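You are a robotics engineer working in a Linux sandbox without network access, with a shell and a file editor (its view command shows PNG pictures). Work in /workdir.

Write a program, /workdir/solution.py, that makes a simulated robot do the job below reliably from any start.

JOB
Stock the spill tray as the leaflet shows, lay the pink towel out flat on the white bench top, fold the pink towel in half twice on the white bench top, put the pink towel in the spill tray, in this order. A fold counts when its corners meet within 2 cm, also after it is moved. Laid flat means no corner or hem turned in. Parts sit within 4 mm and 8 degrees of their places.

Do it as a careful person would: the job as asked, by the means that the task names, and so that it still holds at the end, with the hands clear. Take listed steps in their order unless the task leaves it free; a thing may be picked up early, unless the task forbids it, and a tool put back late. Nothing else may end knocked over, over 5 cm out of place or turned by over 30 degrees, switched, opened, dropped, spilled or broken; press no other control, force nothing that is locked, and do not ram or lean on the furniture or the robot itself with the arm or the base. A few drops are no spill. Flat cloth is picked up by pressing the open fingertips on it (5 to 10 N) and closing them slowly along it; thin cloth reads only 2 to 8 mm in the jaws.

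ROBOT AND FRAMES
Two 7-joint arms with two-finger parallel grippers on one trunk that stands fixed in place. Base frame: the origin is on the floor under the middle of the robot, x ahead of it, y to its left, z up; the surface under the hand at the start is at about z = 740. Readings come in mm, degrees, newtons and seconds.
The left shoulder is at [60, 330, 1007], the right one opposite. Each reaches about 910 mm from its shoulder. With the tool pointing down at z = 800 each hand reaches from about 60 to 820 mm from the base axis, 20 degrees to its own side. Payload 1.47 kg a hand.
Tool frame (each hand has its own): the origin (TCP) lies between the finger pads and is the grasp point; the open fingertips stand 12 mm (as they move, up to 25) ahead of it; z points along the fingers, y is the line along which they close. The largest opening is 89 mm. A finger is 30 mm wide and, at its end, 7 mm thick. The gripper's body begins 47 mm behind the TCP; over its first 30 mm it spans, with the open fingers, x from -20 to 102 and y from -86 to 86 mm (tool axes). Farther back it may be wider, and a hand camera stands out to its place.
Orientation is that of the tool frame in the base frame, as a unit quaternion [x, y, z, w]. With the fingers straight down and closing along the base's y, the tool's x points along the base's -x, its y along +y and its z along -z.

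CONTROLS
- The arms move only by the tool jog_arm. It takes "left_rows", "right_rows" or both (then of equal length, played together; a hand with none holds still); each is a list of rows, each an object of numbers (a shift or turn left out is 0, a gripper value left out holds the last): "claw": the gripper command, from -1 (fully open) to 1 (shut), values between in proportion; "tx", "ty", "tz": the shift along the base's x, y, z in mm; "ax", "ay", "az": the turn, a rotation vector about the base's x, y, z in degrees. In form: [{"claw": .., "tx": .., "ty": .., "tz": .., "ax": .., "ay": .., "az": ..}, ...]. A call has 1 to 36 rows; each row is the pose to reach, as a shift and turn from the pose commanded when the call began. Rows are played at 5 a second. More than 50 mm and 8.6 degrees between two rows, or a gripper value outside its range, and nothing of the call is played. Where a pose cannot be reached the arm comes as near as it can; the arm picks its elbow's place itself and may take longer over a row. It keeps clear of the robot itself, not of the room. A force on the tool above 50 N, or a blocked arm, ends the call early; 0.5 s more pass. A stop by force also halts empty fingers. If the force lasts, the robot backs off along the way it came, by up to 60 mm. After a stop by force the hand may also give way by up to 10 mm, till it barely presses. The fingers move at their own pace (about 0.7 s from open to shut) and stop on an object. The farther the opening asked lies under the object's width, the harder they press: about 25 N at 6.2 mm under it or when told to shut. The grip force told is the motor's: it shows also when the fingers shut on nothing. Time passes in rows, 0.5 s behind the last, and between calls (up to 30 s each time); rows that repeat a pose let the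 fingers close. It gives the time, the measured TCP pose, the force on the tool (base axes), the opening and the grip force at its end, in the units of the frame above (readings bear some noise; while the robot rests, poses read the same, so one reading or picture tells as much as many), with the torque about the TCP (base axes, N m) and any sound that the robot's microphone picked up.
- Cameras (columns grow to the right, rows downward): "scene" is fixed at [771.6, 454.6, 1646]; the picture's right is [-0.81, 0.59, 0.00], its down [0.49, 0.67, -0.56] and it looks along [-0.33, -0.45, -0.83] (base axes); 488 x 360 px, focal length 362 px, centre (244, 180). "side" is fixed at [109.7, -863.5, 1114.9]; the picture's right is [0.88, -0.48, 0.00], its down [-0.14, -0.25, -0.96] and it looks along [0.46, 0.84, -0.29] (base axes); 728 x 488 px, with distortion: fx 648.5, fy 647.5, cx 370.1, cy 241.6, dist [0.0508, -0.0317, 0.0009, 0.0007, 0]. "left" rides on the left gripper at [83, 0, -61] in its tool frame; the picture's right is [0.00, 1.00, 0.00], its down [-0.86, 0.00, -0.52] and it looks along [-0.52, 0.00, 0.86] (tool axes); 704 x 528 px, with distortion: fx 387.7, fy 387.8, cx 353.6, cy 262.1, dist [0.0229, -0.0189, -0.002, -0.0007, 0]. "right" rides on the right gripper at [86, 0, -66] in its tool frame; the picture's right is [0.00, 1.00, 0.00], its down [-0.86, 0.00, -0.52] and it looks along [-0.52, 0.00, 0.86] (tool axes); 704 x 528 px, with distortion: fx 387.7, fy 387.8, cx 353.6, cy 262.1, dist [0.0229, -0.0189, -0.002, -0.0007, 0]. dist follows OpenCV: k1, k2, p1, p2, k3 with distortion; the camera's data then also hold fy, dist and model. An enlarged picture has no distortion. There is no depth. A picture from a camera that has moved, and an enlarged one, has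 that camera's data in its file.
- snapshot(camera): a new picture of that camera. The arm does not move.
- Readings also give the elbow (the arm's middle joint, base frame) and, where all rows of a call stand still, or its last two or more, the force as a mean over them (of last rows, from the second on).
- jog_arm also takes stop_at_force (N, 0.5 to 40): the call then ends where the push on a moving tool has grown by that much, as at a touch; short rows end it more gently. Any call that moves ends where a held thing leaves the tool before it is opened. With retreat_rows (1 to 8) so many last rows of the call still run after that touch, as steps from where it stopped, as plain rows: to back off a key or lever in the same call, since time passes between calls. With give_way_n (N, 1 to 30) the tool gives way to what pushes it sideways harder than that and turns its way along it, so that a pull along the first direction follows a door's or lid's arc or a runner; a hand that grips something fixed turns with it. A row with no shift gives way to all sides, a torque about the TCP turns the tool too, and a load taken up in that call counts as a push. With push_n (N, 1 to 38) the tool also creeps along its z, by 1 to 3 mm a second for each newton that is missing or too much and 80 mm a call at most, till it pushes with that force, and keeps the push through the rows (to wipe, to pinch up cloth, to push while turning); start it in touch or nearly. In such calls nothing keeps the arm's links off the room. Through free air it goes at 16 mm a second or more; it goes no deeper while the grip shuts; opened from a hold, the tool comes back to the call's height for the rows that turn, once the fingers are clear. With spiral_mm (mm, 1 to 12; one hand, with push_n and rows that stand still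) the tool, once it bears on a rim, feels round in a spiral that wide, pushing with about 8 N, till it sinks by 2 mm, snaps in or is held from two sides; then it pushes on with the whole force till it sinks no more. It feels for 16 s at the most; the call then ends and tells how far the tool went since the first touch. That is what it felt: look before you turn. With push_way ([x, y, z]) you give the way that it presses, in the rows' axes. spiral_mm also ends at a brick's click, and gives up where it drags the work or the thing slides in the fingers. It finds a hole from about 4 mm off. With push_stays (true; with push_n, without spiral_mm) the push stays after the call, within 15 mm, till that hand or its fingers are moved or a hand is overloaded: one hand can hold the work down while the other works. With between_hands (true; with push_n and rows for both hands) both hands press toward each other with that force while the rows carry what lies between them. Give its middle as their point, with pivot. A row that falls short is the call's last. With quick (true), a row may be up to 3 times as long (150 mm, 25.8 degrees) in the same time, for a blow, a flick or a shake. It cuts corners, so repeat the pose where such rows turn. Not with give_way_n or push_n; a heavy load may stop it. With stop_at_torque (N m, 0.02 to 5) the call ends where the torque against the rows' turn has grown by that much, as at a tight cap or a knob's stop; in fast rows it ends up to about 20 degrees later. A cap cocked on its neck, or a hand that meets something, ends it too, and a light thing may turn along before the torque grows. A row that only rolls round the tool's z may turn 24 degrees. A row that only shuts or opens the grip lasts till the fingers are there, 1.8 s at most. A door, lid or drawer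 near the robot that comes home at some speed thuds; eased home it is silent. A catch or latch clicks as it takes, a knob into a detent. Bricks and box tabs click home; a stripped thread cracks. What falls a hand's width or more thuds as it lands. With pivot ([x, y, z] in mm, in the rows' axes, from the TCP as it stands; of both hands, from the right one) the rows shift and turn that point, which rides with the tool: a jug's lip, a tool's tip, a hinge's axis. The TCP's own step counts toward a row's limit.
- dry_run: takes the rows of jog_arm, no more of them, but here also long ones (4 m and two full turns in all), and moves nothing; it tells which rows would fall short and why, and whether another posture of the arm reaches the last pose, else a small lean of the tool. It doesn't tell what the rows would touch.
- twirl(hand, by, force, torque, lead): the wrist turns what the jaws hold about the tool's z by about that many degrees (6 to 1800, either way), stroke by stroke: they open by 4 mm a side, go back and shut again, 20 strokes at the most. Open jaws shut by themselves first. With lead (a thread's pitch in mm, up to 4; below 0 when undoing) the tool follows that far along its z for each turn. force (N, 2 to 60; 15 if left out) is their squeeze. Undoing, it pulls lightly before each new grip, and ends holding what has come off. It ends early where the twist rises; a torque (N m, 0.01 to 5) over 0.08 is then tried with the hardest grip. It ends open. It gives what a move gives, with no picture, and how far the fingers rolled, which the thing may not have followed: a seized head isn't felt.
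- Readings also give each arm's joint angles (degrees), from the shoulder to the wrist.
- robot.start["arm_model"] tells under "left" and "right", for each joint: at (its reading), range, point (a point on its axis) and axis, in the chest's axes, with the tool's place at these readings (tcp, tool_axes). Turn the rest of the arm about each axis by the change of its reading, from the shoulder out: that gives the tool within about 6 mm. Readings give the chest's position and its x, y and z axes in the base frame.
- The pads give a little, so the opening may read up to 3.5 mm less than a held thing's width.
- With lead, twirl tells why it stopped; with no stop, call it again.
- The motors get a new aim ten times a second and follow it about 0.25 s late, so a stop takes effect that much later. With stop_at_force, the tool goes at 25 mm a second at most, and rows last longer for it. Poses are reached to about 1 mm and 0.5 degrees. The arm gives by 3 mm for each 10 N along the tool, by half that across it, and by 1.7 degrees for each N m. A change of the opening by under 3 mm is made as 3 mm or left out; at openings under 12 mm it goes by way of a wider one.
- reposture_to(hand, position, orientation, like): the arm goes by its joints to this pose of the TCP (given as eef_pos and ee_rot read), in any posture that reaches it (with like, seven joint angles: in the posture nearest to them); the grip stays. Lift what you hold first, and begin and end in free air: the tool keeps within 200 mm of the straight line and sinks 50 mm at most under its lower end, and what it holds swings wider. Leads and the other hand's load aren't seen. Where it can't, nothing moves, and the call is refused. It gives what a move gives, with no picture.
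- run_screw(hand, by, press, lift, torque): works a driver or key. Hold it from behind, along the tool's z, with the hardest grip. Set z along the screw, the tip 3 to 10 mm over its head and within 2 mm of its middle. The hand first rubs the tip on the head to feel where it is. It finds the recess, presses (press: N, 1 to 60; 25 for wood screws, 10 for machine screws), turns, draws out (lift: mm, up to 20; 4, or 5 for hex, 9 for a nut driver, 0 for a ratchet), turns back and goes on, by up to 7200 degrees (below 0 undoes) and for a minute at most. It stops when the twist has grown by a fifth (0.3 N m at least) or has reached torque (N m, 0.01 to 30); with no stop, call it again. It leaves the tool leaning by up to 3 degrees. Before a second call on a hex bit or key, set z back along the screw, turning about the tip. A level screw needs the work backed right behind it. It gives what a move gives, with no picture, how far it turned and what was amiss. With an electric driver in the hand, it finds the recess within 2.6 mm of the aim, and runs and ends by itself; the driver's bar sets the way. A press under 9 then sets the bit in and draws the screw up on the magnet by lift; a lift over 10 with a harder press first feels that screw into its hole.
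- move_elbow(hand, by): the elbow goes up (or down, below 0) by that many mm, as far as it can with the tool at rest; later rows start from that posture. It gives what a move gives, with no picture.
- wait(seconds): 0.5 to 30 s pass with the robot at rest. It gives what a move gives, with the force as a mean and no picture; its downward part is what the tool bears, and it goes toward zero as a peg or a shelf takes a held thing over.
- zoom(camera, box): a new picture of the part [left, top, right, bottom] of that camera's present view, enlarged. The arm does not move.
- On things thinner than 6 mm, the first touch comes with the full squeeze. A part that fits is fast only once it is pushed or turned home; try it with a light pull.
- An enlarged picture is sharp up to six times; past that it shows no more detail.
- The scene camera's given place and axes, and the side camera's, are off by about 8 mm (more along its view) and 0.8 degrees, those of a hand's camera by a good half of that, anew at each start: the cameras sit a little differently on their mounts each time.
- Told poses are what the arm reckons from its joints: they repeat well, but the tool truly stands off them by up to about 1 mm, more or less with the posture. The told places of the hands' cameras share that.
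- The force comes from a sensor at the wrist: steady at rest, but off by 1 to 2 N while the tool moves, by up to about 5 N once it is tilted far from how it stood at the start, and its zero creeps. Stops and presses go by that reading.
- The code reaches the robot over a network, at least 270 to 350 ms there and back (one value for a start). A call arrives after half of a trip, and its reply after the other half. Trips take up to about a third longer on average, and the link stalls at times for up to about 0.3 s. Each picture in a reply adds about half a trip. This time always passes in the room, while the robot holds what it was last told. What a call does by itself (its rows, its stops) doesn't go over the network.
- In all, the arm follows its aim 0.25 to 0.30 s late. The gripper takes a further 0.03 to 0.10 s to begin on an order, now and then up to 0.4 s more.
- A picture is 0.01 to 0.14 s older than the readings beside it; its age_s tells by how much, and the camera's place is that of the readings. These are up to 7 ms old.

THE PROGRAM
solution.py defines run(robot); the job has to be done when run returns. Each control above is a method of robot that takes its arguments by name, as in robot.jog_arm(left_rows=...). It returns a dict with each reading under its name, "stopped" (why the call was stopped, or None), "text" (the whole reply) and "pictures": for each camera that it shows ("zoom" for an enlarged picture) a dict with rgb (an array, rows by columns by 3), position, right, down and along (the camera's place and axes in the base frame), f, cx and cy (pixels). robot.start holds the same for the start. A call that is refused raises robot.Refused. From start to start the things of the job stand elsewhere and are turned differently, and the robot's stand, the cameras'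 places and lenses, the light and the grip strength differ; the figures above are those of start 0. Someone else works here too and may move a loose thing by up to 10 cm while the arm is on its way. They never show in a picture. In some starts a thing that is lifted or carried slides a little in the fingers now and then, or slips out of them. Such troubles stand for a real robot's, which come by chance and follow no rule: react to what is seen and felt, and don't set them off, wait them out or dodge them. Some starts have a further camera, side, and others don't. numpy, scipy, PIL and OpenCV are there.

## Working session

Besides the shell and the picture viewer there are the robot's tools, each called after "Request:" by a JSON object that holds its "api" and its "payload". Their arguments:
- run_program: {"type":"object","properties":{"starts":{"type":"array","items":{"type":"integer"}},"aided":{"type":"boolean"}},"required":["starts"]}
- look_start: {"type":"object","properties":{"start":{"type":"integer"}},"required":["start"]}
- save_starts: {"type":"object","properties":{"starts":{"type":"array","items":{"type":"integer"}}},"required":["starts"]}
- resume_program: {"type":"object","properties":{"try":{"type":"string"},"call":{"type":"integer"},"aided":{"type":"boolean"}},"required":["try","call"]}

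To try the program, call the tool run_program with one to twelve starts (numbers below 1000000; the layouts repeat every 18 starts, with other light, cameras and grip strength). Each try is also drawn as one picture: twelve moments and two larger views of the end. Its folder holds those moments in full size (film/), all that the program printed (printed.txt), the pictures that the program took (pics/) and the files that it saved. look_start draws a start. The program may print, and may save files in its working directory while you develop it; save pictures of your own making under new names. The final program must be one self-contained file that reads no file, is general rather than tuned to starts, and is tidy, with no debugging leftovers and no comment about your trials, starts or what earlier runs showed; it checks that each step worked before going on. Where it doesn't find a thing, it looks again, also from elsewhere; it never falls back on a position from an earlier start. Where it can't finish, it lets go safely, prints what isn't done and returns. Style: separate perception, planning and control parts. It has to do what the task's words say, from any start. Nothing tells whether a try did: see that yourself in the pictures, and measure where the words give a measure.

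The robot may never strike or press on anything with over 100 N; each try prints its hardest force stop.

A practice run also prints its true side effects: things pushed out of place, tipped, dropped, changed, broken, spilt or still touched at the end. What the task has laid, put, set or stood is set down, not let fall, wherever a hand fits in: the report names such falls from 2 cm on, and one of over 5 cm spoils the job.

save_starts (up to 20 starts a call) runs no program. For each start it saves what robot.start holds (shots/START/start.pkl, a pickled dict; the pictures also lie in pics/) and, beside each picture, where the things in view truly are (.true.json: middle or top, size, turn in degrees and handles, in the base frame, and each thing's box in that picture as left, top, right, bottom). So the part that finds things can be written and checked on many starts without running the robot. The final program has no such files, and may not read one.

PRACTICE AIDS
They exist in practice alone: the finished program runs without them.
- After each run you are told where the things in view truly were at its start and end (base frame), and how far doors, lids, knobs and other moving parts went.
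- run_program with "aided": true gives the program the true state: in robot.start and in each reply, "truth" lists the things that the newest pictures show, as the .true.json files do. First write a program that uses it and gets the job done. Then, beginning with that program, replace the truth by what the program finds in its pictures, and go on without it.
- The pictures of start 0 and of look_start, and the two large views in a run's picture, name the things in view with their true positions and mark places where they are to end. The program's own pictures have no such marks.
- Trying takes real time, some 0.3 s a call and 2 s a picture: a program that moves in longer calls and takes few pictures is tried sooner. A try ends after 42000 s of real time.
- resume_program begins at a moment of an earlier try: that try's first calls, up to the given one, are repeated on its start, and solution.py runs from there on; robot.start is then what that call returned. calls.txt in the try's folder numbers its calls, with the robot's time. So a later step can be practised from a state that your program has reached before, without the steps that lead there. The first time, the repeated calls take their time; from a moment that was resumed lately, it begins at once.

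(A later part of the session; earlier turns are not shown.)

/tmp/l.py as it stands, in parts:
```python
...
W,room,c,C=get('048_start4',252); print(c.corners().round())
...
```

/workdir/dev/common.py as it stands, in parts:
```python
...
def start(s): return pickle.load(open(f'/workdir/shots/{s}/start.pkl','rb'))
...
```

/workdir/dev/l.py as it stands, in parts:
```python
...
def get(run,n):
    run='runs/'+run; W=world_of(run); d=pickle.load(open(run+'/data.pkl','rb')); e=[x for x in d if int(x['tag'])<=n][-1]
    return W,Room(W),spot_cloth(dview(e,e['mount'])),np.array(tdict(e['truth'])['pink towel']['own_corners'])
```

```bash
cd /workdir && cat src/q_stock.py src/b_things.py; cat dev/x_spy.py dev/x_towel.py dev/x_all.py dev/res.sh dev/x_carry.py
```

```text
# ======================================================================================
# The job: stocking the tray
# ======================================================================================

PECKS = 2.3 * np.array([(0, 0), (1, 0), (-1, 0), (0, 1), (0, -1), (1, 1), (-1, -1), (1, -1), (-1, 1), (2, 0), (-2, 0)])


class Stocker:
    def __init__(self, worker):
        self.worker, self.rig, self.world = worker, worker.rig, worker.world

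    def stock(self, item):
        """Seat an item in its pocket; if it cannot be taken for that as it is, first set it where it can."""
        for _ in range(14):
            if item in self.world.stocked:
                return
            if item not in self.world.loose:
                self.search(item)
            direct = grasps(self.world, "right", item, self.world.loose[item], for_pocket=True)
            if not direct:
                if not self.shift(item):
                    self.make_room(item)
                continue
            grasp = self.take(item, direct[0], True)
            if grasp is not None:
                self.seat(item, grasp)
        raise Trouble(f"the {item.name} is not in its pocket")

    def shift(self, item):
        """Have either hand set the item down in a better place. False if neither can get at it."""
        options = [grasp for hand in HANDS for grasp in grasps(self.world, hand, item, self.world.loose[item])]
        grasp = self.take(item, min(options, key=lambda option: option.cost), False) if options else None
        if grasp is not None:
            self.relay(item, grasp)
        return bool(options)

    def make_room(self, item):
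        """Set aside a neighbour of an item that no hand can get at; failing that, have it looked for again."""
        loose = self.world.loose
        distances = {other: norm(frame.pos - loose[item].pos) for other, frame in loose.items() if other != item}
        if not any(self.shift(other) for other in sorted(distances, key=distances.get) if distances[other] < 170):
            del loose[item]

    def search(self, item):
        for hand in sorted(HANDS, key=lambda h: self.rig.is_at(h, parking(h))):
            self.worker.note_things(self.worker.sweep(hand) + [self.rig.look("scene")], [item], fallen=True)
            if item in self.world.loose:
                return
        raise Trouble(f"the {item.name} was not found")

    def measure(self, hand, item):
        """Look at an item from where the hand is and note it as stocked, loose or lost. Returns a loose one's pose."""
        view = self.rig.look(hand)
        self.world.loose.pop(item, None)
        self.follow_others(view)
        if is_seated(view, item, self.world.pocket(item)):
            self.world.stocked.append(item)
            return None
        for score, frame in spot_item(view, item, self.world.levels_at, fallen=True)[:3]:
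            share = score - 0.05
            if frame.is_upright:
                frame, share = fit_top(view, item, frame)
            if score > 0.55 and share > 0.5:
                self.world.loose[item] = frame
                return frame
        return None

    def follow_others(self, view):
        """Note where loose items that the picture shows clearly have been moved to."""
        for item, before in self.world.loose.items():
            for score, frame in spot_item(view, item, self.world.levels_at, fallen=True)[:1]:
                if score > 0.8 and 12 < norm(item_middle(item, frame) - item_middle(item, before)) < 130:
                    self.world.loose[item] = frame

    def take(self, item, grasp, for_pocket):
        """Look, close in and grip. Returns the grasp as made, or None if the item was not as expected."""
        hand, expected = grasp.hand, self.world.loose[item]
        self.worker.go(hand, grasp.backed_off(LOOK_BACK), FULL_OPENING)
        frame = self.measure(hand, item)
        if frame is None or norm(frame.pos - expected.pos) > 20:
            return None
        options = [option for option in grasps(self.world, hand, item, frame, for_pocket)
                   if turn_between(option.pose, grasp.pose) < 25]
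        if not options:
            return None
        grasp = min(options, key=lambda option: turn_between(option.pose, grasp.pose))
        self.rig.move(hand, grasp.backed_off(LOOK_BACK), grasp.backed_off(item.height - item.grip_height + 36.0))
        again = self.measure(hand, item)
        if again is not None and norm(item_middle(item, again) - item_middle(item, frame)) < 7:
            if not self.rig.move(hand, grasp.pose, opening=grasp.opening, stop_at_force=7):
                self.rig.settle(hand, grasp.pose)
                self.rig.grip({hand: grasp.width + 6})
                self.rig.grip({hand: grasp.width - 7})
                if self.holds(grasp):
                    return grasp
            self.rig.grip({hand: grasp.opening})
        self.rig.move(hand, grasp.backed_off(LOOK_BACK))
        return None

    def holds(self, grasp):
        return abs(self.rig.opening(grasp.hand) - grasp.width + 0.5) < 3.5

    def carry(self, item, grasp, goal):
        """Take the held item to a pose. If it is lost on the way, rise and look for it."""
        self.worker.go(grasp.hand, goal, load=grasp.held.to_base(item_solid(item)), but=[item])
        return self.still_holds(item, grasp)

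    def still_holds(self, item, grasp):
        if self.holds(grasp):
            return True
        pose = self.rig.pose(grasp.hand)
        self.rig.move(grasp.hand, drawn_in(grasp.hand, pose.shifted(60 * UP)), opening=grasp.opening)
        self.worker.look_from_above(grasp.hand, viewing(grasp.hand, at_height(pose.pos, BENCH_Z), 400, pose.yaw))
        self.measure(grasp.hand, item)
        return False

    def as_held(self, item, grasp):
        """The grasp as it now is, seen by the hand's camera."""
        return replace(grasp, pose=self.rig.pose(grasp.hand),
                       held=spot_in_hand(self.rig.look(grasp.hand), item, grasp.held))

    def relay(self, item, grasp):
        """Set the held item down where the right hand can take it better."""
        hand = grasp.hand
        goal = next(relay_poses(self.world, item, grasp), grasp.pose)
        if not self.carry(item, grasp, goal.shifted(50 * UP)):
            return
        self.rig.move(hand, goal.shifted(-12 * UP), stop_at_force=3, speed=25)
        if self.still_holds(item, grasp):
            self.rig.grip({hand: grasp.opening})
            grasp = replace(grasp, pose=self.rig.pose(hand))
            frame = grasp.pose.carrying(grasp.held)
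            self.world.loose[item] = resting(item, item_middle(item, frame)[:2], frame.axes)
            self.rig.move(hand, grasp.backed_off(LOOK_BACK))

    def check_tray(self, item, grasp):
        """Refine the tray's place from a picture past the held item. False if the tray is no longer there."""
        view = self.rig.look("right")
        hiding = self.world.stocked_solids() + [view.hand_pose.carrying(grasp.held).to_base(item_solid(item))]
        tray = refine_tray(view, self.world.tray, hiding)
        self.world.tray = tray or self.world.tray
        return tray is not None

    def bring_to_pocket(self, item, grasp):
        """Bring the held item over its pocket, along the rack's free part. Returns the grasp as it then is, or None."""
        over = pocket_pose(self.world, item).shifted((TRAY_TOP - TRAY_FLOOR + 50) * UP)
        if not self.carry(item, grasp, over.shifted(35 * heading(self.world.tray.yaw))):
            return None
        if not self.check_tray(item, grasp):
            self.relay(item, replace(grasp, pose=self.rig.pose("right")))
            self.world.tray = self.worker.find_tray()
            return None
        self.rig.move("right", pocket_pose(self.world, item).at_z(over.pos[2]), speed=60)
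        return self.as_held(item, grasp) if self.still_holds(item, grasp) else None

    def seat(self, item, grasp):
        """Put the held item in its pocket and look at it there; if it will not go in, set it down again."""
        now = self.bring_to_pocket(item, grasp)
        if now is None:
            return
        swung = now.held.axes[:, 2] @ grasp.held.axes[:, 2] < 0.999
        if swung or not self.insert(item, grasp):
            if self.still_holds(item, now):
                self.relay(item, replace(now, pose=self.rig.pose("right")))
            return
        self.rig.grip({"right": grasp.width + 16})
        self.rig.move("right", self.rig.pose("right").at_z(TRAY_FLOOR + item.grip_height + LOOK_BACK + 15))
        self.rig.grip({"right": FULL_OPENING})
        self.measure("right", item)

    def insert(self, item, grasp):
        """Lower the item till it bears; while that is on the pocket's rim, lift it and try beside. False if in vain."""
        seated = pocket_pose(self.world, item)
        over = z = self.rig.pose("right").pos[2]
        for offset in PECKS:
            goal = seated.shifted(turn2(self.world.tray.yaw) @ offset)
            self.rig.move("right", self.rig.pose("right").at_z(z), goal.at_z(z), goal.at_z(z), speed=40)
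            self.rig.move("right", goal.shifted(-6 * UP), stop_at_force=4, speed=25)
            pose = self.rig.pose("right")
            if not self.holds(grasp):
                return True
            if pose.pos[2] < goal.pos[2] + 12 or pose.carrying(self.as_held(item, grasp).held).pos[2] < TRAY_FLOOR + 14:
                return True
            z = pose.pos[2] + 6
        self.rig.move("right", self.rig.pose("right").at_z(over))
        return False

# ======================================================================================
# The things of the job
# ======================================================================================

@dataclass(frozen=True)
class Tint:
    hue: float
    spread: float
    least_saturation: float


YELLOW = Tint(46, 9, 0.42)
PINK = Tint(345, 13, 0.19)


@dataclass(frozen=True)
class Item:
    """A part of the kit: a cylinder (one size) or a box (two), and its pocket along the tray's rack.

    Its mark tells its top end: a height, and the HSV channel that is lower there than at the mirrored height.
    """
    name: str
    tint: Tint
    size: tuple
    height: float
    pocket_x: float
    grip_height: float
    mark: tuple
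    tinted_size: tuple
    tinted_from: float = 0.0

    @property
    def is_round(self):
        return len(self.size) == 1

    @property
    def radius(self):
        return self.size[0] / 2 if self.is_round else norm(self.size) / 2


def cross_section(size, centre=(0.0, 0.0)):
    return circle(size[0], centre) if len(size) == 1 else rectangle(size, centre)


# In the order of the leaflet's steps.
KIT = (
    Item("disinfectant bottle", Tint(3, 8, 0.45), (40,), 112, -96.0, 70, (104, 2), (24,), 96),
    Item("absorbent shaker", Tint(127, 27, 0.22), (48,), 90, -41.0, 64, (83, 2), (48.6,)),
    Item("glove pack", Tint(275, 28, 0.22), (28, 46), 85, 8.5, 62, (64, 1), (28, 46)),
    Item("waste bag roll", Tint(23, 9, 0.42), (32,), 95, 51.0, 66, (66, 1), (32,)),
    Item("wipe pack", Tint(220, 14, 0.33), (36, 36), 75, 97.0, 58, (55, 1), (36, 36)),
)

NECK = 12.0

TOWEL_LONG, TOWEL_SHORT, TOWEL_LAYER = 376.0, 276.0, 6.0

TRAY_SIZE = (250.0, 270.0)
TRAY_TOP = BENCH_Z + 32.0
TRAY_FLOOR = BENCH_Z + 4.0
POCKET_Y = 98.5
POCKET_PLAY = 3.0
WELL_CENTRE = (0.0, -34.5)
WELL_SIZE = (240.0, 191.0)


def pocket_outline(item):
    return cross_section([side + POCKET_PLAY for side in item.size], (item.pocket_x, POCKET_Y))


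LEAFLET_FOOT = (420.0, 193.0)
LEAFLET_BOARD = 300.0
LEAFLET_SLOPE = 62.0
LEAFLET_PICTURES = [(along, up) for along in (-152.0, -51.0, 50.0, 151.0) for up in (55.0, 186.0)]


def on_leaflet(spots):
    """Points of the leaflet's board, given along it and up it, in the leaflet's own frame."""
    spots = np.asarray(spots, float)
    run, rise = heading(LEAFLET_SLOPE)
    return np.stack([spots[:, 0], spots[:, 1] * run - LEAFLET_FOOT[1] / 2, BENCH_Z + spots[:, 1] * rise], -1)


def leaflet_solid():
    board = on_leaflet(rectangle((LEAFLET_FOOT[0], LEAFLET_BOARD), (0, LEAFLET_BOARD / 2)))
    return np.vstack([board, at_height(rectangle(LEAFLET_FOOT), BENCH_Z)])


def prism(outline, low, high):
    return np.vstack([at_height(outline, low), at_height(outline, high)])


def item_body(item):
    """The corners of an item below its neck, in its own frame."""
    return prism(cross_section(item.size), 0.0, item.tinted_from - NECK if item.tinted_from else item.height)


def item_solid(item, tinted=False):
    """The corners of an item, or of its coloured part, in its own frame."""
    coloured = prism(cross_section(item.tinted_size), item.tinted_from, item.height)
    return coloured if tinted or not item.tinted_from else np.vstack([item_body(item), coloured])


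def item_middle(item, frame):
    return frame.to_base(item.height / 2 * UP)


def resting(item, xy, axes, level=BENCH_Z):
    """The item turned to these axes, with its middle over xy and its lowest point at that level."""
    lowest = (item_solid(item) @ axes[2]).min()
    return Frame(at_height(xy - item.height / 2 * axes[:2, 2], level - lowest), axes)


def tray_solid(tray, grow=0.0):
    return tray.to_base(prism(rectangle(np.add(TRAY_SIZE, 2 * grow)), BENCH_Z, TRAY_TOP))


def tray_parts(tray):
    """The tray's rack and walls as convex solids."""
    width, depth = TRAY_SIZE
    rack = depth / 2 - WELL_CENTRE[1] - WELL_SIZE[1] / 2
    sides = [rectangle((width, rack), (0, (depth - rack) / 2)), rectangle((width, 5), (0, 2.5 - depth / 2)),
             rectangle((5, depth), (width / 2 - 2.5, 0)), rectangle((5, depth), (2.5 - width / 2, 0))]
    return [tray.to_base(prism(side, BENCH_Z, TRAY_TOP)) for side in sides]


def fingertip_lead(opening):
    """How far the fingertips stand ahead of the TCP; they advance as the fingers close."""
    return float(np.interp(opening, [0, 20, 40, 60, 75, 89], [25, 24.7, 23, 19.8, 16.3, 12]))


def finger_solids(opening):
    """The pads and knuckles of both fingers, as convex solids in the tool frame."""
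    half, lead = opening / 2, fingertip_lead(opening)
    parts = [((-15, 15), (half, half + 7), (lead - 62, lead)), ((-8, 8), (half + 7, half + 15), (lead - 62, lead - 7)),
             ((-17, 17), (half + 3, half + 36), (-80, lead - 43)), ((-17, 17), (0, 86), (-85, -62))]
    return [np.array(list(itertools.product(*part)), float) * [1, side, 1] for part in parts for side in (-1, 1)]


import pickle, time, traceback
np.set_printoptions(suppress=True, linewidth=200, precision=1)
class Spy:
    """Development wrapper: keeps the truth and the pictures."""
    def __init__(self, robot):
        self._r=robot; self.start=robot.start; self.Refused=robot.Refused; self.T={}; self.n=0; self.data=[]; self.reading=robot.start; self.rig=None; self.real={}; self.t0=time.time()
        self._note(robot.start)
    def _note(self,r):
        for t in r.get('truth',[]):
            if 'centre' in t: self.T[t['name']]=t
    def __getattr__(self,name):
        def f(**k):
            t0=time.time(); r=getattr(self._r,name)(**k); self.n+=1; self._note(r); self.real[name]=self.real.get(name,0)+time.time()-t0
            if 'left_eef_pos' in r: self.reading=r
            if r.get('stopped'): print('  [%d] stopped: %s'%(self.n,r['stopped'][:90]))
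            for c,p in r.get('pictures',{}).items():
                cam=k.get('camera',c)
                self.data.append(dict(tag=str(self.n),cam=cam,pic=p,truth=r.get('truth',[]),white=None if self.rig is None else self.rig.whites.get(cam),mount=None if self.rig is None or cam not in HANDS else self.rig.mounts[cam].copy(),reading={a:b for a,b in self.reading.items() if a not in('pictures','truth','text')}))
            return r
        return f
    def dump(self): print('REAL',round(time.time()-self.t0),{k:round(v) for k,v in self.real.items()},len(self.data),'pics'); pickle.dump(self.data,open('data.pkl','wb'))
    def err(self,name,place,period=360):
        t=self.T.get(name)
        return None if t is None or place is None else '%s %.1f z%d tilt%d'%((place.xy-t['centre'][:2]).round(1),wrap(place.yaw-t['yaw'],period),t['foot_top_z'][0],t['tilt'])
    def ferr(self,item,f):
        t=self.T.get(item.name)
        return None if t is None or f is None else '%s %.1f %s | z%d tilt%d'%((item_middle(item,f)-t['centre']).round(1),0 if item.is_round else wrap(f.yaw-t['yaw'],90),'up' if f.is_upright else 'LYING %d'%f.yaw,t['foot_top_z'][0],t['tilt'])
def trace(spy,obj,name,show=lambda r,*a,**k:r):
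    f=getattr(obj,name) if not isinstance(obj,dict) else obj[name]
    def g(*a,**k):
        r=f(*a,**k); print('  [%d t%d] %s'%(spy.n,spy.reading['time'],name),show(r,*a,**k)); return r
    if isinstance(obj,dict): obj[name]=g
    else: setattr(obj,name,g)
def trace_stock(spy,w,st):
    def inh(it):
        t=spy.T.get(it.name); return t and ((w.rig.pose('right').to_local(t['centre'])-[0,0,it.grip_height-it.height/2]).round(1),t['tilt'])
    trace(spy,st,'measure',lambda r,h,it:(h,it.name[:8],spy.ferr(it,r)))
    trace(spy,st,'search',lambda r,it:spy.ferr(it,w.world.loose.get(it)))
    trace(spy,st,'take',lambda r,it,g,fp:(g.hand,r is not None,'lean',round(norm(g.pose.lean)),fp))
    trace(spy,st,'relay',lambda r,it,g:spy.ferr(it,w.world.loose.get(it)))
    trace(spy,st,'as_held',lambda r,it,g:((r.held.pos-g.held.pos).round(1),'true',inh(it)))
    trace(spy,st,'insert',lambda r,it,g:(r,(w.rig.pose('right').pos-pocket_pose(w.world,it).pos).round(1)))
    trace(spy,st.seat.__func__.__globals__,'refine_tray',lambda r,*a:spy.err('spill tray',r))
    trace(spy,st.seat.__func__.__globals__,'fit_tray',lambda r,*a,**k:round(float(r[2]),2))
    trace(spy,st,'make_room')
    f=w.rig.follow
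    def follow(paths,*a,**k):
        r=f(paths,*a,**k)
        if r==FELL_SHORT: print('  [%d] FELL SHORT'%spy.n,{h:(w.rig.pose(h).pos.round(),p[-1].pos.round(),round(p[-1].yaw),w.rig.reading[h+'_joint angles']) for h,p in paths.items()},[b for a,b in w.rig.reading.items() if 'reach' in a])
        return r
    w.rig.follow=follow
def do_stock(spy,w):
    st=Stocker(w); trace_stock(spy,w,st)
    w.survey()
    print('mounts',{h:w.rig.mounts[h].round(2).tolist() for h in HANDS},'tray',spy.err('spill tray',w.world.tray),'leaf',spy.err('leaflet',w.world.leaflet),w.world.front_x,w.rig.reading['time'])
    for it,p in w.world.loose.items(): print('  ',it.name,spy.ferr(it,p))
    for it in KIT:
        st.stock(it); print('STOCKED',it.name,spy.ferr(it,w.world.pocket(it)),w.rig.reading['time'],spy.n)
    print('STATE',[[*map(float,p.xy.round(1)),round(float(p.yaw),1)] for p in (w.world.tray,w.world.leaflet)]+[w.world.front_x,[w.rig.mounts[h].round(2).tolist() for h in HANDS],[[round(float(x),3) for x in w.rig.whites[h]] for h in HANDS]])
def corners(spy): return np.array(spy.T['pink towel']['own_corners']) if 'pink towel' in spy.T else np.zeros((4,3))
def tinfo(spy):
    t=spy.T.get('pink towel')
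    if not t: return ''
    c=corners(spy); d=np.linalg.norm(c[:,None,:2]-c[None,:,:2],axis=2)
    return 'open %.2f top %d z%s d01,12,23,30,02,13 %s'%(t['lies_open'],t['top_z'],(c[:,2]-743).astype(int).tolist(),[int(d[a,b]) for a,b in((0,1),(1,2),(2,3),(3,0),(0,2),(1,3))])
def rel(spy,way):
    """folded once: top corner minus bottom corner (out, along +y), near -y first; twice: L2..L4 minus L1 (out, toward the loose edge)"""
    c=corners(spy); A=np.array([way,across(way)]).T
    if np.ptp(c[:,:2]@A,axis=0).max()<120:
        order=ORDER or list(np.argsort(c[:,2])); c=c[order]; A[:,1]*=np.sign((c[:,:2].mean(0)-spy.T['pink towel']['centre'][:2])@A[:,1])
        d=np.linalg.norm(c[:,None,:2]-c[None,:,:2],axis=2).max()
        return ' REL %s max %d'%(((c[1:,:2]-c[0,:2])@A).round().astype(int).tolist(),d)
    A[:,1]*=np.sign(A[1,1]); i=np.argsort(c[:,1]); r=[sorted(i[k:k+2],key=lambda j:BOTTOM.index(j) if BOTTOM else c[j,2]) for k in(0,2)]
    ORDER[:]=[r[0][1],r[0][0],r[1][0],r[1][1]]
    return ' REL %s'%np.array([(c[b,:2]-c[a,:2])@A for a,b in r]).round().astype(int).tolist()
ORDER=[]; BOTTOM=[]
def which(spy,xy):
    d=np.linalg.norm(corners(spy)[:,:2]-xy[:2],axis=1); return '%d@%d'%(d.argmin(),d.min())
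def trace_towel(spy,w,f):
    H=f.hands; G=f.finish.__func__.__globals__
    inwell=lambda r:outside_by(w.world.well,r.middle)[0]<0
    def obs(r,folds=0,*a):
        if folds==0: BOTTOM[:]=list(np.argsort(-corners(spy)[:,0]))
        c=r.corners(); sides=np.linalg.norm(np.roll(c,-1,0)-c,axis=1)
        return 'f%d cover %.2f mid %s ang %d sides %s mis %s dbt %s | %s'%(folds,r.cover,r.middle.astype(int),wrap(bearing(c[1]-c[0])-90,180),sides.round().astype(int),np.array(r.misfit(TOWEL_SHAPES[folds][0])).round().astype(int),np.sort([t.doubt for t in r.tips()])[:4].max(initial=0).round(1),tinfo(spy)+(rel(spy,-f.fold_faces)+(' well %.0f %s'%(outside_by(w.world.well,r.outline).max(),(w.world.tray.to_local(r.middle)-WELL_CENTRE).round()) if inwell(r) else '') if folds else ''))
    trace(spy,H,'observe',obs)
    g=H.take
    def take(cloth,poses,pinch):
        tags={h:which(spy,p.pos) for h,p in poses.items()}; print('[%d] AIM'%spy.n,[p.pos[:2].round().tolist() for p in poses.values()])
        try: r=g(cloth,poses,pinch)
        except Mishap: print('  [%d] take FAILED'%spy.n,tags,{h:w.rig.pose(h).pos.round() for h in poses}); raise
        print('  [%d] take'%spy.n,tags,{h[0]:(r[h].astype(int).tolist(),w.rig.opening(h)) for h in poses}); return r
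    H.take=take
    p0=w.rig.press
    def press(hands,*a):
        p0(hands,*a)
        if min(w.rig.opening(h) for h in hands)<3 or len(hands)==1: print('  [%d] press'%spy.n,{h[0]:(w.rig.opening(h),w.rig.pose(h).pos[2],w.rig.force(h)[2]) for h in hands})
    w.rig.press=press
    trace(spy,H,'stretch',lambda r,room,hold,span:('span',round(r),'side',hold.side))
    trace(spy,H,'scoop',lambda r,*a:(w.rig.opening('right'),w.rig.force('right')[2])); trace(spy,H,'let_go',lambda r,*a:'')
    trace(spy,f,'shake_out',lambda r,*a:''); trace(spy,f,'recover',lambda r,*a:'')
    c0=H.carry
    def carry(paths,*a):
        try: c0(paths,*a)
        except Mishap: print('  [%d] carry LOST'%spy.n,{h[0]:(w.rig.opening(h),w.rig.pose(h).pos.round(),p[-1].pos.round()) for h,p in paths.items()}); raise
    H.carry=carry
def do_towel(spy,w):
    f=Folder(w); trace_towel(spy,w,f); G=f.finish.__func__.__globals__; G['MOST_GOES']=15
    p0=f.put_in_tray
    def put(*a):
        r=p0(*a)
        if r: f.spread=lambda *a:1/0
        return r
    f.put_in_tray=put
    f.finish(); print('DONE',spy.n,tinfo(spy))
def snap(rig,point,half=110,cams=('side','scene')):
    for cam in cams:
        if cam not in FIXED:
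            try: FIXED[cam]=View(rig.robot._r.snapshot(camera=cam)['pictures'][cam],np.ones(3))
            except Exception: FIXED[cam]=None
        v=FIXED[cam]
        if v is None: continue
        px=v.project(np.array(point,float)); r=half/v.pixel_size(point); h,w_=v.rgb.shape[:2]
        box=[max(px[0]-r*1.3,0),max(px[1]-r,0),min(px[0]+r*1.3,w_),min(px[1]+r,h)]
        if box[2]-box[0]>10 and box[3]-box[1]>10: rig.call('zoom',camera=cam,box=[int(b) for b in box]); return
FIXED={}
def run(robot):
    import sys; sys.stdout=open('log.txt','w',buffering=1)
    spy=Spy(robot); w=Worker(spy); spy.rig=w.rig
    try:
        do_stock(spy,w); print('TOWEL from',spy.n); do_towel(spy,w)
        for h in HANDS: w.park(h)
    except Exception: traceback.print_exc(file=sys.stdout)
    spy.dump()
#!/bin/bash
# res.sh run "python lines to run with spy,w,rig,f"  -> builds a program that resumes with that run's known state
cd /workdir
{ echo "STATE=$(grep -h '^STATE' runs/$1/log.txt | head -1 | cut -c7-)"
cat <<'PY'
def run(robot):
    import sys; sys.stdout=open('log.txt','w',buffering=1)
    spy=Spy(robot); w=Worker(spy); spy.rig=rig=w.rig; print('STATE',STATE)
    w.world=World(Place(np.array(STATE[0][:2]),STATE[0][2]),Place(np.array(STATE[1][:2]),STATE[1][2]),STATE[2],None,{},list(KIT))
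    rig.mounts.update({'left':np.array(STATE[3][0]),'right':np.array(STATE[3][1])})
    rig.whites.update({h:np.float32(x) for h,x in zip(HANDS,STATE[4])} if len(STATE)>4 else {})
    w.world.towel=rectangle((200,300),(STATE[2]+200,100))
    f=Folder(w); trace_towel(spy,w,f)
    try:
PY
echo "${2:-f.finish()}" | sed 's/^/        /'
cat <<'PY'
        print('DONE',spy.n,tinfo(spy))
    except Exception: traceback.print_exc(file=sys.stdout)
    spy.dump()
PY
} > dev/x_res.py
dev/build.sh dev/x_spy.py dev/x_towel.py dev/x_carry.py dev/x_res.py
def pair_poses(C,gamma,s,gap,vee,back,z=790,swap=False):
    w=heading(gamma); n=across(w)*np.sign(across(w)@(np.array([1.,1]) if gamma>90 else [-1,1]))*(-1 if swap else 1)
    out={}
    for h in HANDS:
        o=SIDE[h]*n; tip=at_height(np.array(C)+s*w+gap/2*o,z)
        p=Pose(tip,wound(h,tip,bearing(-o)),-vee*o-back*w); out[h]=replace(p,pos=tip-25*p.axes[:,2])
    return out

def explore(spy,w):
    rig=w.rig
    for C,gamma,swap in (((500,150),135,False),((450,120),90,False)):
        P=pair_poses(C,gamma,-150 if gamma==90 else 0,260,10,0,900)
        for h in HANDS: w.park(h)
        for h in HANDS: w.swing_over(h,P[h])
        print(rig.follow({h:[P[h]] for h in HANDS}))
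        for s,vee,back in ((-188,10,0),(-188,0,0),(0,5,0),(150,10,15),(150,0,15)) if gamma>90 else ((-188,10,0),(-188,0,0),(0,10,0),(100,10,0)):
            Ps=[pair_poses(C,gamma,s,g,vee,back,810) for g in (170,100)]
            r0=rig.follow({h:[Ps[0][h]] for h in HANDS},200); r=rig.follow({h:[Ps[1][h]] for h in HANDS},60,openings=dict.fromkeys(HANDS,50),stop_at_force=8)
            print(gamma,s,vee,back,r0,r,[((rig.pose(h).pos-Ps[1][h].pos).round().tolist(),round(turn_between(rig.pose(h),Ps[1][h]))) for h in HANDS],[rig.force(h).round().tolist() for h in HANDS],[l for l in rig.reading['text'].splitlines() if 'short' in l or 'meet' in l])
            if s==-188 and vee==0 or s==150 and vee: snap(rig,rig.pose('left').pos+[0,0,150],260,('side','scene'))
```

```bash
cd /workdir && grep -n "Planning: folding" runs/048_start0/solution.py; sed -n '/Planning: folding the towel/,/^# The right hand takes the folded/p' runs/048_start0/solution.py; sed -n '/    def fold(self/,/    def put_in_tray/p' runs/048_start0/solution.py; cat runs/056_start10/log.txt
```

```text
1453:# Planning: folding the towel and putting it in the tray
# Planning: folding the towel and putting it in the tray
# ======================================================================================

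@dataclass(frozen=True)
class Fold:
    """How an edge is taken over: pinched so far inside it, along an arc so high, to so far short of the other edge,
    where the fingers lean back at a height, open so far, and leave onward by so much."""
    pinch: Pinch
    inset: float
    arc: float
    short: float
    lean: float
    end_z: float
    release: float
    onward: float


FIRST_FOLD = Fold(Pinch(40.0, 7.0, 1, 2.2), 14.0, 90.0, 35.0, 15.0, 780.0, 26.0, 25.0)
SECOND_FOLD = Fold(Pinch(50.0, 7.0, 2, 7.0), 1.0, 125.0, 62.0, 40.0, 792.0, 30.0, 40.0)
LAYER_CREEP = 5.0


def fold_paths(room, cloth, fold, lanes, way, fingers_across):
    """The hands' ways for a fold, or None. Each lane runs that way from one edge to the other."""
    ends = [(cloth.edge_near(start, -way) + fold.inset * way, cloth.edge_near(end, way) - fold.short * way)
            for start, end in lanes]
    for hands in itertools.permutations(HANDS, len(lanes)):
        for poses in itertools.product(*(pinch_poses(hand, start, fingers_across, fold.pinch)
                                         for hand, (start, _) in zip(hands, ends))):
            paths = {}
            for hand, pose, (_, end) in zip(hands, poses, ends):
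                goal = Pose(at_height(end, fold.end_z), pose.yaw, -fold.lean * way)
                paths[hand] = [pose.toward(goal, (1 - np.cos(t)) / 2).shifted(fold.arc * np.sin(t) * UP)
                               for t in np.linspace(0, np.pi, 15)]
            leaving = {hand: path + [path[-1].shifted([*(fold.onward * way), 40])] for hand, path in paths.items()}
            if room.fits_pinch(dict(zip(hands, poses)), fold.pinch) and room.fits(leaving, fold.release):
                return paths
    return None


def away_from_right_hand(cloth):
    """The direction along the towel's length in which its end lies farther from the right shoulder."""
    corners = cloth.corners()
    along = unit(corners[1] + corners[2] - corners[0] - corners[3])
    return along * np.sign(along @ (cloth.middle - SHOULDER["right"][:2]))


def first_fold(room, cloth):
    """Both hands take a long edge onto the other. The upper layer is laid a little toward the end that will lie
    still in the second fold, in which it creeps the other way. Returns the paths and their way, or None."""
    creep = LAYER_CREEP * away_from_right_hand(cloth)
    for first in ([1, 0], [-1, 0]):
        inward = across(creep) * np.sign(across(creep) @ first)
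        corners = cloth.side_facing(inward)
        way, along = unit(corners[2] + corners[3] - corners[0] - corners[1]), unit(corners[1] - corners[0])
        lanes = [(corners[0] + 18 * along, corners[3] + 18 * along + creep),
                 (corners[1] - 18 * along, corners[2] - 18 * along + creep)]
        paths = fold_paths(room, cloth, FIRST_FOLD, lanes, way, along)
        if paths:
            return paths, way
    return None


def second_fold(room, cloth, loose_way):
    """One hand takes the end nearer to the right shoulder onto the other, holding it nearer to the loose edges."""
    corners = cloth.side_facing(loose_way)
    way = away_from_right_hand(cloth)
    start, end = sorted(corners[:2], key=lambda corner: corner @ way)
    way = unit(end - start)
    inward = across(way) * np.sign(across(way) @ -loose_way)
    paths = fold_paths(room, cloth, SECOND_FOLD, [(start + 58 * inward, end + 58 * inward)], way, way)
    return paths and (paths, way)


# The right hand takes the folded towel by its fold, as with a spatula. Each step gives the place of the lower
    def fold(self, room, cloth):
        """Make the next fold. False if the towel does not lie where that can be done."""
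        fold = (FIRST_FOLD, SECOND_FOLD)[self.folds]
        plan = second_fold(room, cloth, self.fold_ways[0]) if self.folds else first_fold(room, cloth)
        if plan is None:
            return False
        paths, way = plan
        shifts = self.hands.take(cloth, {hand: path[0] for hand, path in paths.items()}, fold.pinch)
        self.hands.carry({hand: [pose.shifted(shifts[hand]) for pose in path[1:]] for hand, path in paths.items()})
        self.hands.release(paths, fold.release, fold.onward * way)
        self.fold_ways[self.folds] = way
        self.folds += 1
        self.notes = []
        return True

    def put_in_tray(self, room, cloth):
STATE [[550.7, -401.3, 25.6], [872.0, -298.0, -94.0], 320.0, [[-0.03, 0.05, 0.72, 4.08, -1.68, 1.58], [0.05, -0.0, 0.27, -3.92, -1.69, -9.37]], [[1.019, 1.005, 0.978], [1.002, 0.998, 1.0]]]
None
135 -188 10 0 None the arm fell short [([13.0, 12.0, 1.0], 0), ([-19.0, -21.0, 1.0], 2)] [[0.0, 0.0, -0.0], [0.0, 0.0, 0.0]] ['right hand out of reach, approached as far as the arm can: row 2 (row 2: joint 1, 7 at its end (1 is at the shoulder); short by 11.0 mm and 1.0 degrees)']
135 -188 0 0 the arm fell short the arm fell short [([13.0, 13.0, -1.0], 3), ([-21.0, -26.0, 2.0], 8)] [[0.0, -0.0, -0.0], [0.0, 0.0, 0.0]] ['right hand out of reach, approached as far as the arm can: row 1 (row 1: joint 1, 7 at its end (1 is at the shoulder); short by 10.0 mm and 2.0 degrees)']
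135 0 5 0 None None [([-1.0, -2.0, -1.0], 0), ([0.0, -0.0, -0.0], 0)] [[0.0, 0.0, 0.0], [0.0, 0.0, 0.0]] []
135 150 10 15 the arm fell short the arm fell short [([68.0, -52.0, 0.0], 9), ([84.0, -92.0, 1.0], 13)] [[0.0, 0.0, 0.0], [0.0, 0.0, -0.0]] ['right hand out of reach, approached as far as the arm can: row 1 (row 1: joint 1 at its end (1 is at the shoulder); short by 11.0 mm and 1.0 degrees)']
135 150 0 15 the arm fell short the arm fell short [([55.0, -28.0, -0.0], 8), ([81.0, -95.0, 1.0], 14)] [[0.0, -0.0, -0.0], [0.0, 0.0, 0.0]] ['right hand out of reach, approached as far as the arm can: row 1 (row 1: joint 1 at its end (1 is at the shoulder); short by 11.0 mm and 1.0 degrees)']
None
90 -188 10 0 None None [([0.0, 1.0, -1.0], 0), ([-0.0, -1.0, 1.0], 0)] [[0.0, 0.0, 0.0], [1.0, 0.0, -0.0]] []
90 -188 0 0 None the arm fell short [([-34.0, -0.0, -0.0], 0), ([23.0, 0.0, -1.0], 1)] [[0.0, 0.0, 0.0], [1.0, 0.0, -0.0]] ['left hand out of reach, approached as far as the arm can: row 1 (row 1: the arm would meet the other arm; short by 11.0 mm and 0.0 degrees)']
90 0 10 0 None None [([-1.0, 1.0, -1.0], 0), ([1.0, -0.0, 0.0], 0)] [[0.0, 0.0, -0.0], [1.0, 0.0, -0.0]] []
90 100 10 0 the arm fell short the arm fell short [([-18.0, -24.0, -1.0], 0), ([16.0, -38.0, -0.0], 0)] [[0.0, 0.0, -0.0], [1.0, 0.0, -0.0]] ['right hand out of reach, approached as far as the arm can: row 1 (row 1: the arm is stretched; short by 7.0 mm and 0.0 degrees)']
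DONE 36 open 0.50 top 763 z[0, 0, 5, 7] d01,12,23,30,02,13 [369, 6, 375, 7, 375, 369]
REAL 61 {'reposture_to': 16, 'jog_arm': 42, 'zoom': 3} 3 pics
```

```bash
cd /workdir && python - <<'E'
import pickle,glob
d=pickle.load(open(sorted(glob.glob('shots/*/start.pkl'))[0],'rb'))
import pprint
pprint.pprint(d['arm_model'])
print(d.keys())
E
ls dev; ls runs | tail -30
```

```text
{'left': {'at': [51.84, -7.97, -21.92, 115.11, -3.12, 72.32, -148.93],
          'axis': [[0.0, 0.0, -1.0],
                   [0.7863, 0.6178, 0.0],
                   [0.0856, -0.109, -0.9903],
                   [0.5011, 0.8638, -0.0517],
                   [-0.8161, 0.4916, 0.3038],
                   [0.516, 0.8566, 0.0002],
                   [-0.0001, -0.0002, 1.0]],
          'point': [[60.0, 330.0, 0.0],
                    [60.0, 330.0, 0.0],
                    [34.9, 361.9, 290.2],
                    [80.1, 336.1, 296.9],
                    [381.9, 159.2, 266.6],
                    [381.9, 159.2, 266.6],
                    [447.1, 120.0, 169.6]],
          'range': [[-175.0, 175.0],
                    [-116.0, 118.0],
                    [-175.0, 175.0],
                    [-3.0, 181.0],
                    [-175.0, 175.0],
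                    [-95.0, 178.0],
                    [-175.0, 175.0]],
          'slides': [False, False, False, False, False, False, False],
          'tcp': [447.1, 120.0, 19.8],
          'tool_axes': [[-1.0, -0.0001, -0.0001],
                        [-0.0001, 1.0, 0.0002],
                        [0.0001, 0.0002, -1.0]]},
 'right': {'at': [-60.79, 35.95, 87.93, 102.06, -36.72, 79.03, -145.3],
           'axis': [[0.0, 0.0, 1.0],
                    [0.8729, 0.488, 0.0],
                    [0.2865, -0.5124, 0.8096],
                    [-0.3633, 0.7238, 0.5867],
                    [0.8071, 0.559, -0.1899],
                    [-0.5695, 0.822, -0.0005],
                    [0.0005, -0.0002, -1.0]],
           'point': [[60.0, -330.0, 0.0],
                     [60.0, -330.0, 0.0],
                     [143.9, -480.1, 237.2],
                     [190.5, -455.9, 236.1],
                     [503.0, -295.8, 232.1],
                     [503.0, -295.8, 232.1],
                     [565.5, -252.5, 135.1]],
           'range': [[-175.0, 175.0],
                     [-116.0, 118.0],
                     [-175.0, 175.0],
                     [-3.0, 181.0],
                     [-175.0, 175.0],
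                     [-95.0, 178.0],
                     [-175.0, 175.0]],
           'slides': [False, False, False, False, False, False, False],
           'tcp': [565.6, -252.5, -14.7],
           'tool_axes': [[-1.0, -0.0002, -0.0005],
                         [-0.0002, 1.0, -0.0002],
                         [0.0005, -0.0002, -1.0]]}}
dict_keys(['stopped', 'text', 'time', 'left_eef_pos', 'left_ee_rot', 'left_ft_force', 'left_torque', 'left_opening', 'left_gripper_force', 'left_joint angles', 'left_elbow', 'right_eef_pos', 'right_ee_rot', 'right_ft_force', 'right_torque', 'right_opening', 'right_gripper_force', 'right_joint angles', 'right_elbow', 'chest position', 'chest axes', 'pictures', 'arm_model'])
build.sh
common.py
crop.py
ed.py
l.py
lg.sh
m2.py
m3.py
montage.py
obs.py
old_i_cloth_plan.py.txt
old_r_towel.py.txt
rcrop.py
res.sh
show.py
sq.py
t1.py
t10.py
t11.py
t12.py
t13.py
t14.py
t15.py
t16.py
t17.py
t18.py
t19.py
t2.py
t3.py
t4.py
t5.py
t6.py
t7.py
t8.py
t9.py
tl.sh
var.sh
x_all.py
x_carry.py
x_carry_old.py
x_e1.py
x_e2.py
x_e3.py
x_e4.py
x_e5.py
x_e6.py
x_gather.py
x_res.py
x_spy.py
x_stock.py
x_towel.py
x_tw.py
x_var.py
zooms.py
038_start17
039_start17
040_start17
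041_start17
042_start17
043_start17
044_start17
045_start17
046_start17
047_start17
048_start0
048_start1
048_start10
048_start11
048_start2
048_start3
048_start4
048_start5
048_start6
048_start7
048_start8
048_start9
049_start7
050_start7
051_start7
052_start10
053_start10
054_start10
055_start10
056_start10
```

```bash
cd /workdir && cat dev/l.py | head -30; python - <<'E'
import json,glob,numpy as np
for s in range(18):
    T={}
    for f in glob.glob(f'shots/{s}/**/*.true.json',recursive=True):
        d=json.load(open(f)); d=d if isinstance(d,list) else d.get('things',d)
        for t in d:
            T[t['name']]=t
    if s==0: print(T.keys(), T['spill tray'], [T[k] for k in T if 'bench' in k])
    tr=T['spill tray']; c=np.array(tr['centre'][:2]); a=np.radians(tr['yaw']); R=np.array([[np.cos(a),-np.sin(a)],[np.sin(a),np.cos(a)]])
    P=np.array([[125,135],[-125,135],[-125,-135],[125,-135]])@R.T+c
    b=[T[k] for k in T if 'bench' in k][0]
    top=P[np.argsort(-P[:,1])[:2]].round().astype(int).tolist()
    lf=T.get('leaflet',{})
    print(s,'front',round(b.get('centre',b.get('top',[0]))[0]-350) if 1 else '', 'tray',c.round(),round(tr['yaw']),top,'leaf',np.round(lf.get('centre',[0,0])[:2]),round(lf.get('yaw',0)))
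E
```

```text
sys_argv=None
exec(open('/workdir/dev/t19.py').read().split("if len(sys.argv)")[0])
def get(run,n):
    run='runs/'+run; W=world_of(run); d=pickle.load(open(run+'/data.pkl','rb')); e=[x for x in d if int(x['tag'])<=n][-1]
    return W,Room(W),spot_cloth(dview(e,e['mount'])),np.array(tdict(e['truth'])['pink towel']['own_corners'])
dict_keys(['spill tray', 'disinfectant bottle', 'absorbent shaker', 'glove pack', 'waste bag roll', 'wipe pack', 'pink towel', 'white bench top', 'leaflet']) {'name': 'spill tray', 'top': [456.0, -308.0, 744.0], 'size': [240.0, 191.0], 'yaw': -81.0} [{'name': 'white bench top', 'top': [628.0, -30.0, 740.0], 'size': [1380.0, 700.0], 'yaw': -90.0}]Traceback (most recent call last):
  File "<stdin>", line 9, in <module>
KeyError: 'centre'
```

```bash
cd /workdir && cat > /tmp/lay.py <<'E'
import json,glob,numpy as np
LAY=[]
for s in range(18):
    T={}
    for f in glob.glob(f'shots/{s}/**/*.true.json',recursive=True):
        d=json.load(open(f)); d=d if isinstance(d,list) else d.get('things',d)
        for t in d:
            if 'centre' in t or t['name'] not in T: T[t['name']]=t
    tr=T['spill tray']; a=np.radians(tr['yaw']); R=np.array([[np.cos(a),-np.sin(a)],[np.sin(a),np.cos(a)]])
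    c=np.array(tr['centre'][:2]) if 'centre' in tr else np.array(tr['top'][:2])+R@[0,34.5]
    P=np.array([[125,135],[-125,135],[-125,-135],[125,-135]])@R.T+c
    b=T['white bench top']
    top=P[np.argsort(-P[:,1])[:2]].round().astype(int).tolist()
    lf=T.get('leaflet',{})
    LAY.append((b['top'][0]-350,c,tr['yaw'],np.array(lf.get('centre',[0,0])[:2]),lf.get('yaw',0)))
    if __name__=='__main__': print(s,'front',b['top'][0]-350,'by',b['top'][1],'tray',c.round(),round(tr['yaw']),top,'leaf',np.round(lf.get('centre',[0,0])[:2]),round(lf.get('yaw',0)))
E
python /tmp/lay.py
```

```text
0 front 278.0 by -30.0 tray [ 490. -303.] -81 [[604, -158], [337, -201]] leaf [ 799. -242.] -96
1 front 278.0 by -80.0 tray [ 484. -271.] 16 [[567, -107], [327, -176]] leaf [0 0] 0
2 front 228.0 by -80.0 tray [ 429. -270.] 54 [[393, -90], [612, -248]] leaf [ 740. -155.] -89
3 front 228.0 by -130.0 tray [ 477. -353.] -91 [[344, -226], [614, -230]] leaf [ 770. -295.] -96
4 front 228.0 by -30.0 tray [ 388. -199.] -179 [[511, -62], [261, -66]] leaf [737. -85.] -92
5 front 328.0 by -130.0 tray [ 544. -403.] 38 [[559, -220], [362, -374]] leaf [0 0] 0
6 front 228.0 by -80.0 tray [ 459. -249.] 113 [[534, -81], [286, -187]] leaf [ 750. -210.] -91
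7 front 328.0 by -130.0 tray [ 535. -371.] 117 [[599, -198], [358, -321]] leaf [0 0] 0
8 front 328.0 by -130.0 tray [ 554. -505.] -27 [[504, -328], [727, -441]] leaf [0 0] 0
9 front 328.0 by -180.0 tray [ 578. -310.] 1 [[701, -173], [451, -177]] leaf [0 0] 0
10 front 328.0 by -130.0 tray [ 552. -402.] 26 [[605, -226], [380, -335]] leaf [0 0] 0
11 front 228.0 by -80.0 tray [ 464. -403.] -169 [[561, -247], [316, -294]] leaf [ 767. -200.] -89
12 front 228.0 by -80.0 tray [ 457. -449.] -4 [[342, -306], [591, -323]] leaf [ 754. -289.] -99
13 front 228.0 by -130.0 tray [ 446. -359.] -130 [[423, -176], [630, -350]] leaf [ 758. -350.] -90
14 front 278.0 by 20.0 tray [ 505. -258.] -137 [[504, -74], [322, -245]] leaf [0 0] 0
15 front 328.0 by -30.0 tray [ 538. -334.] -130 [[515, -151], [722, -325]] leaf [0 0] 0
16 front 228.0 by -80.0 tray [ 452. -265.] -165 [[538, -102], [296, -167]] leaf [ 768. -246.] -98
17 front 228.0 by -80.0 tray [ 438. -263.] -85 [[562, -127], [293, -150]] leaf [ 728. -194.] -97
```

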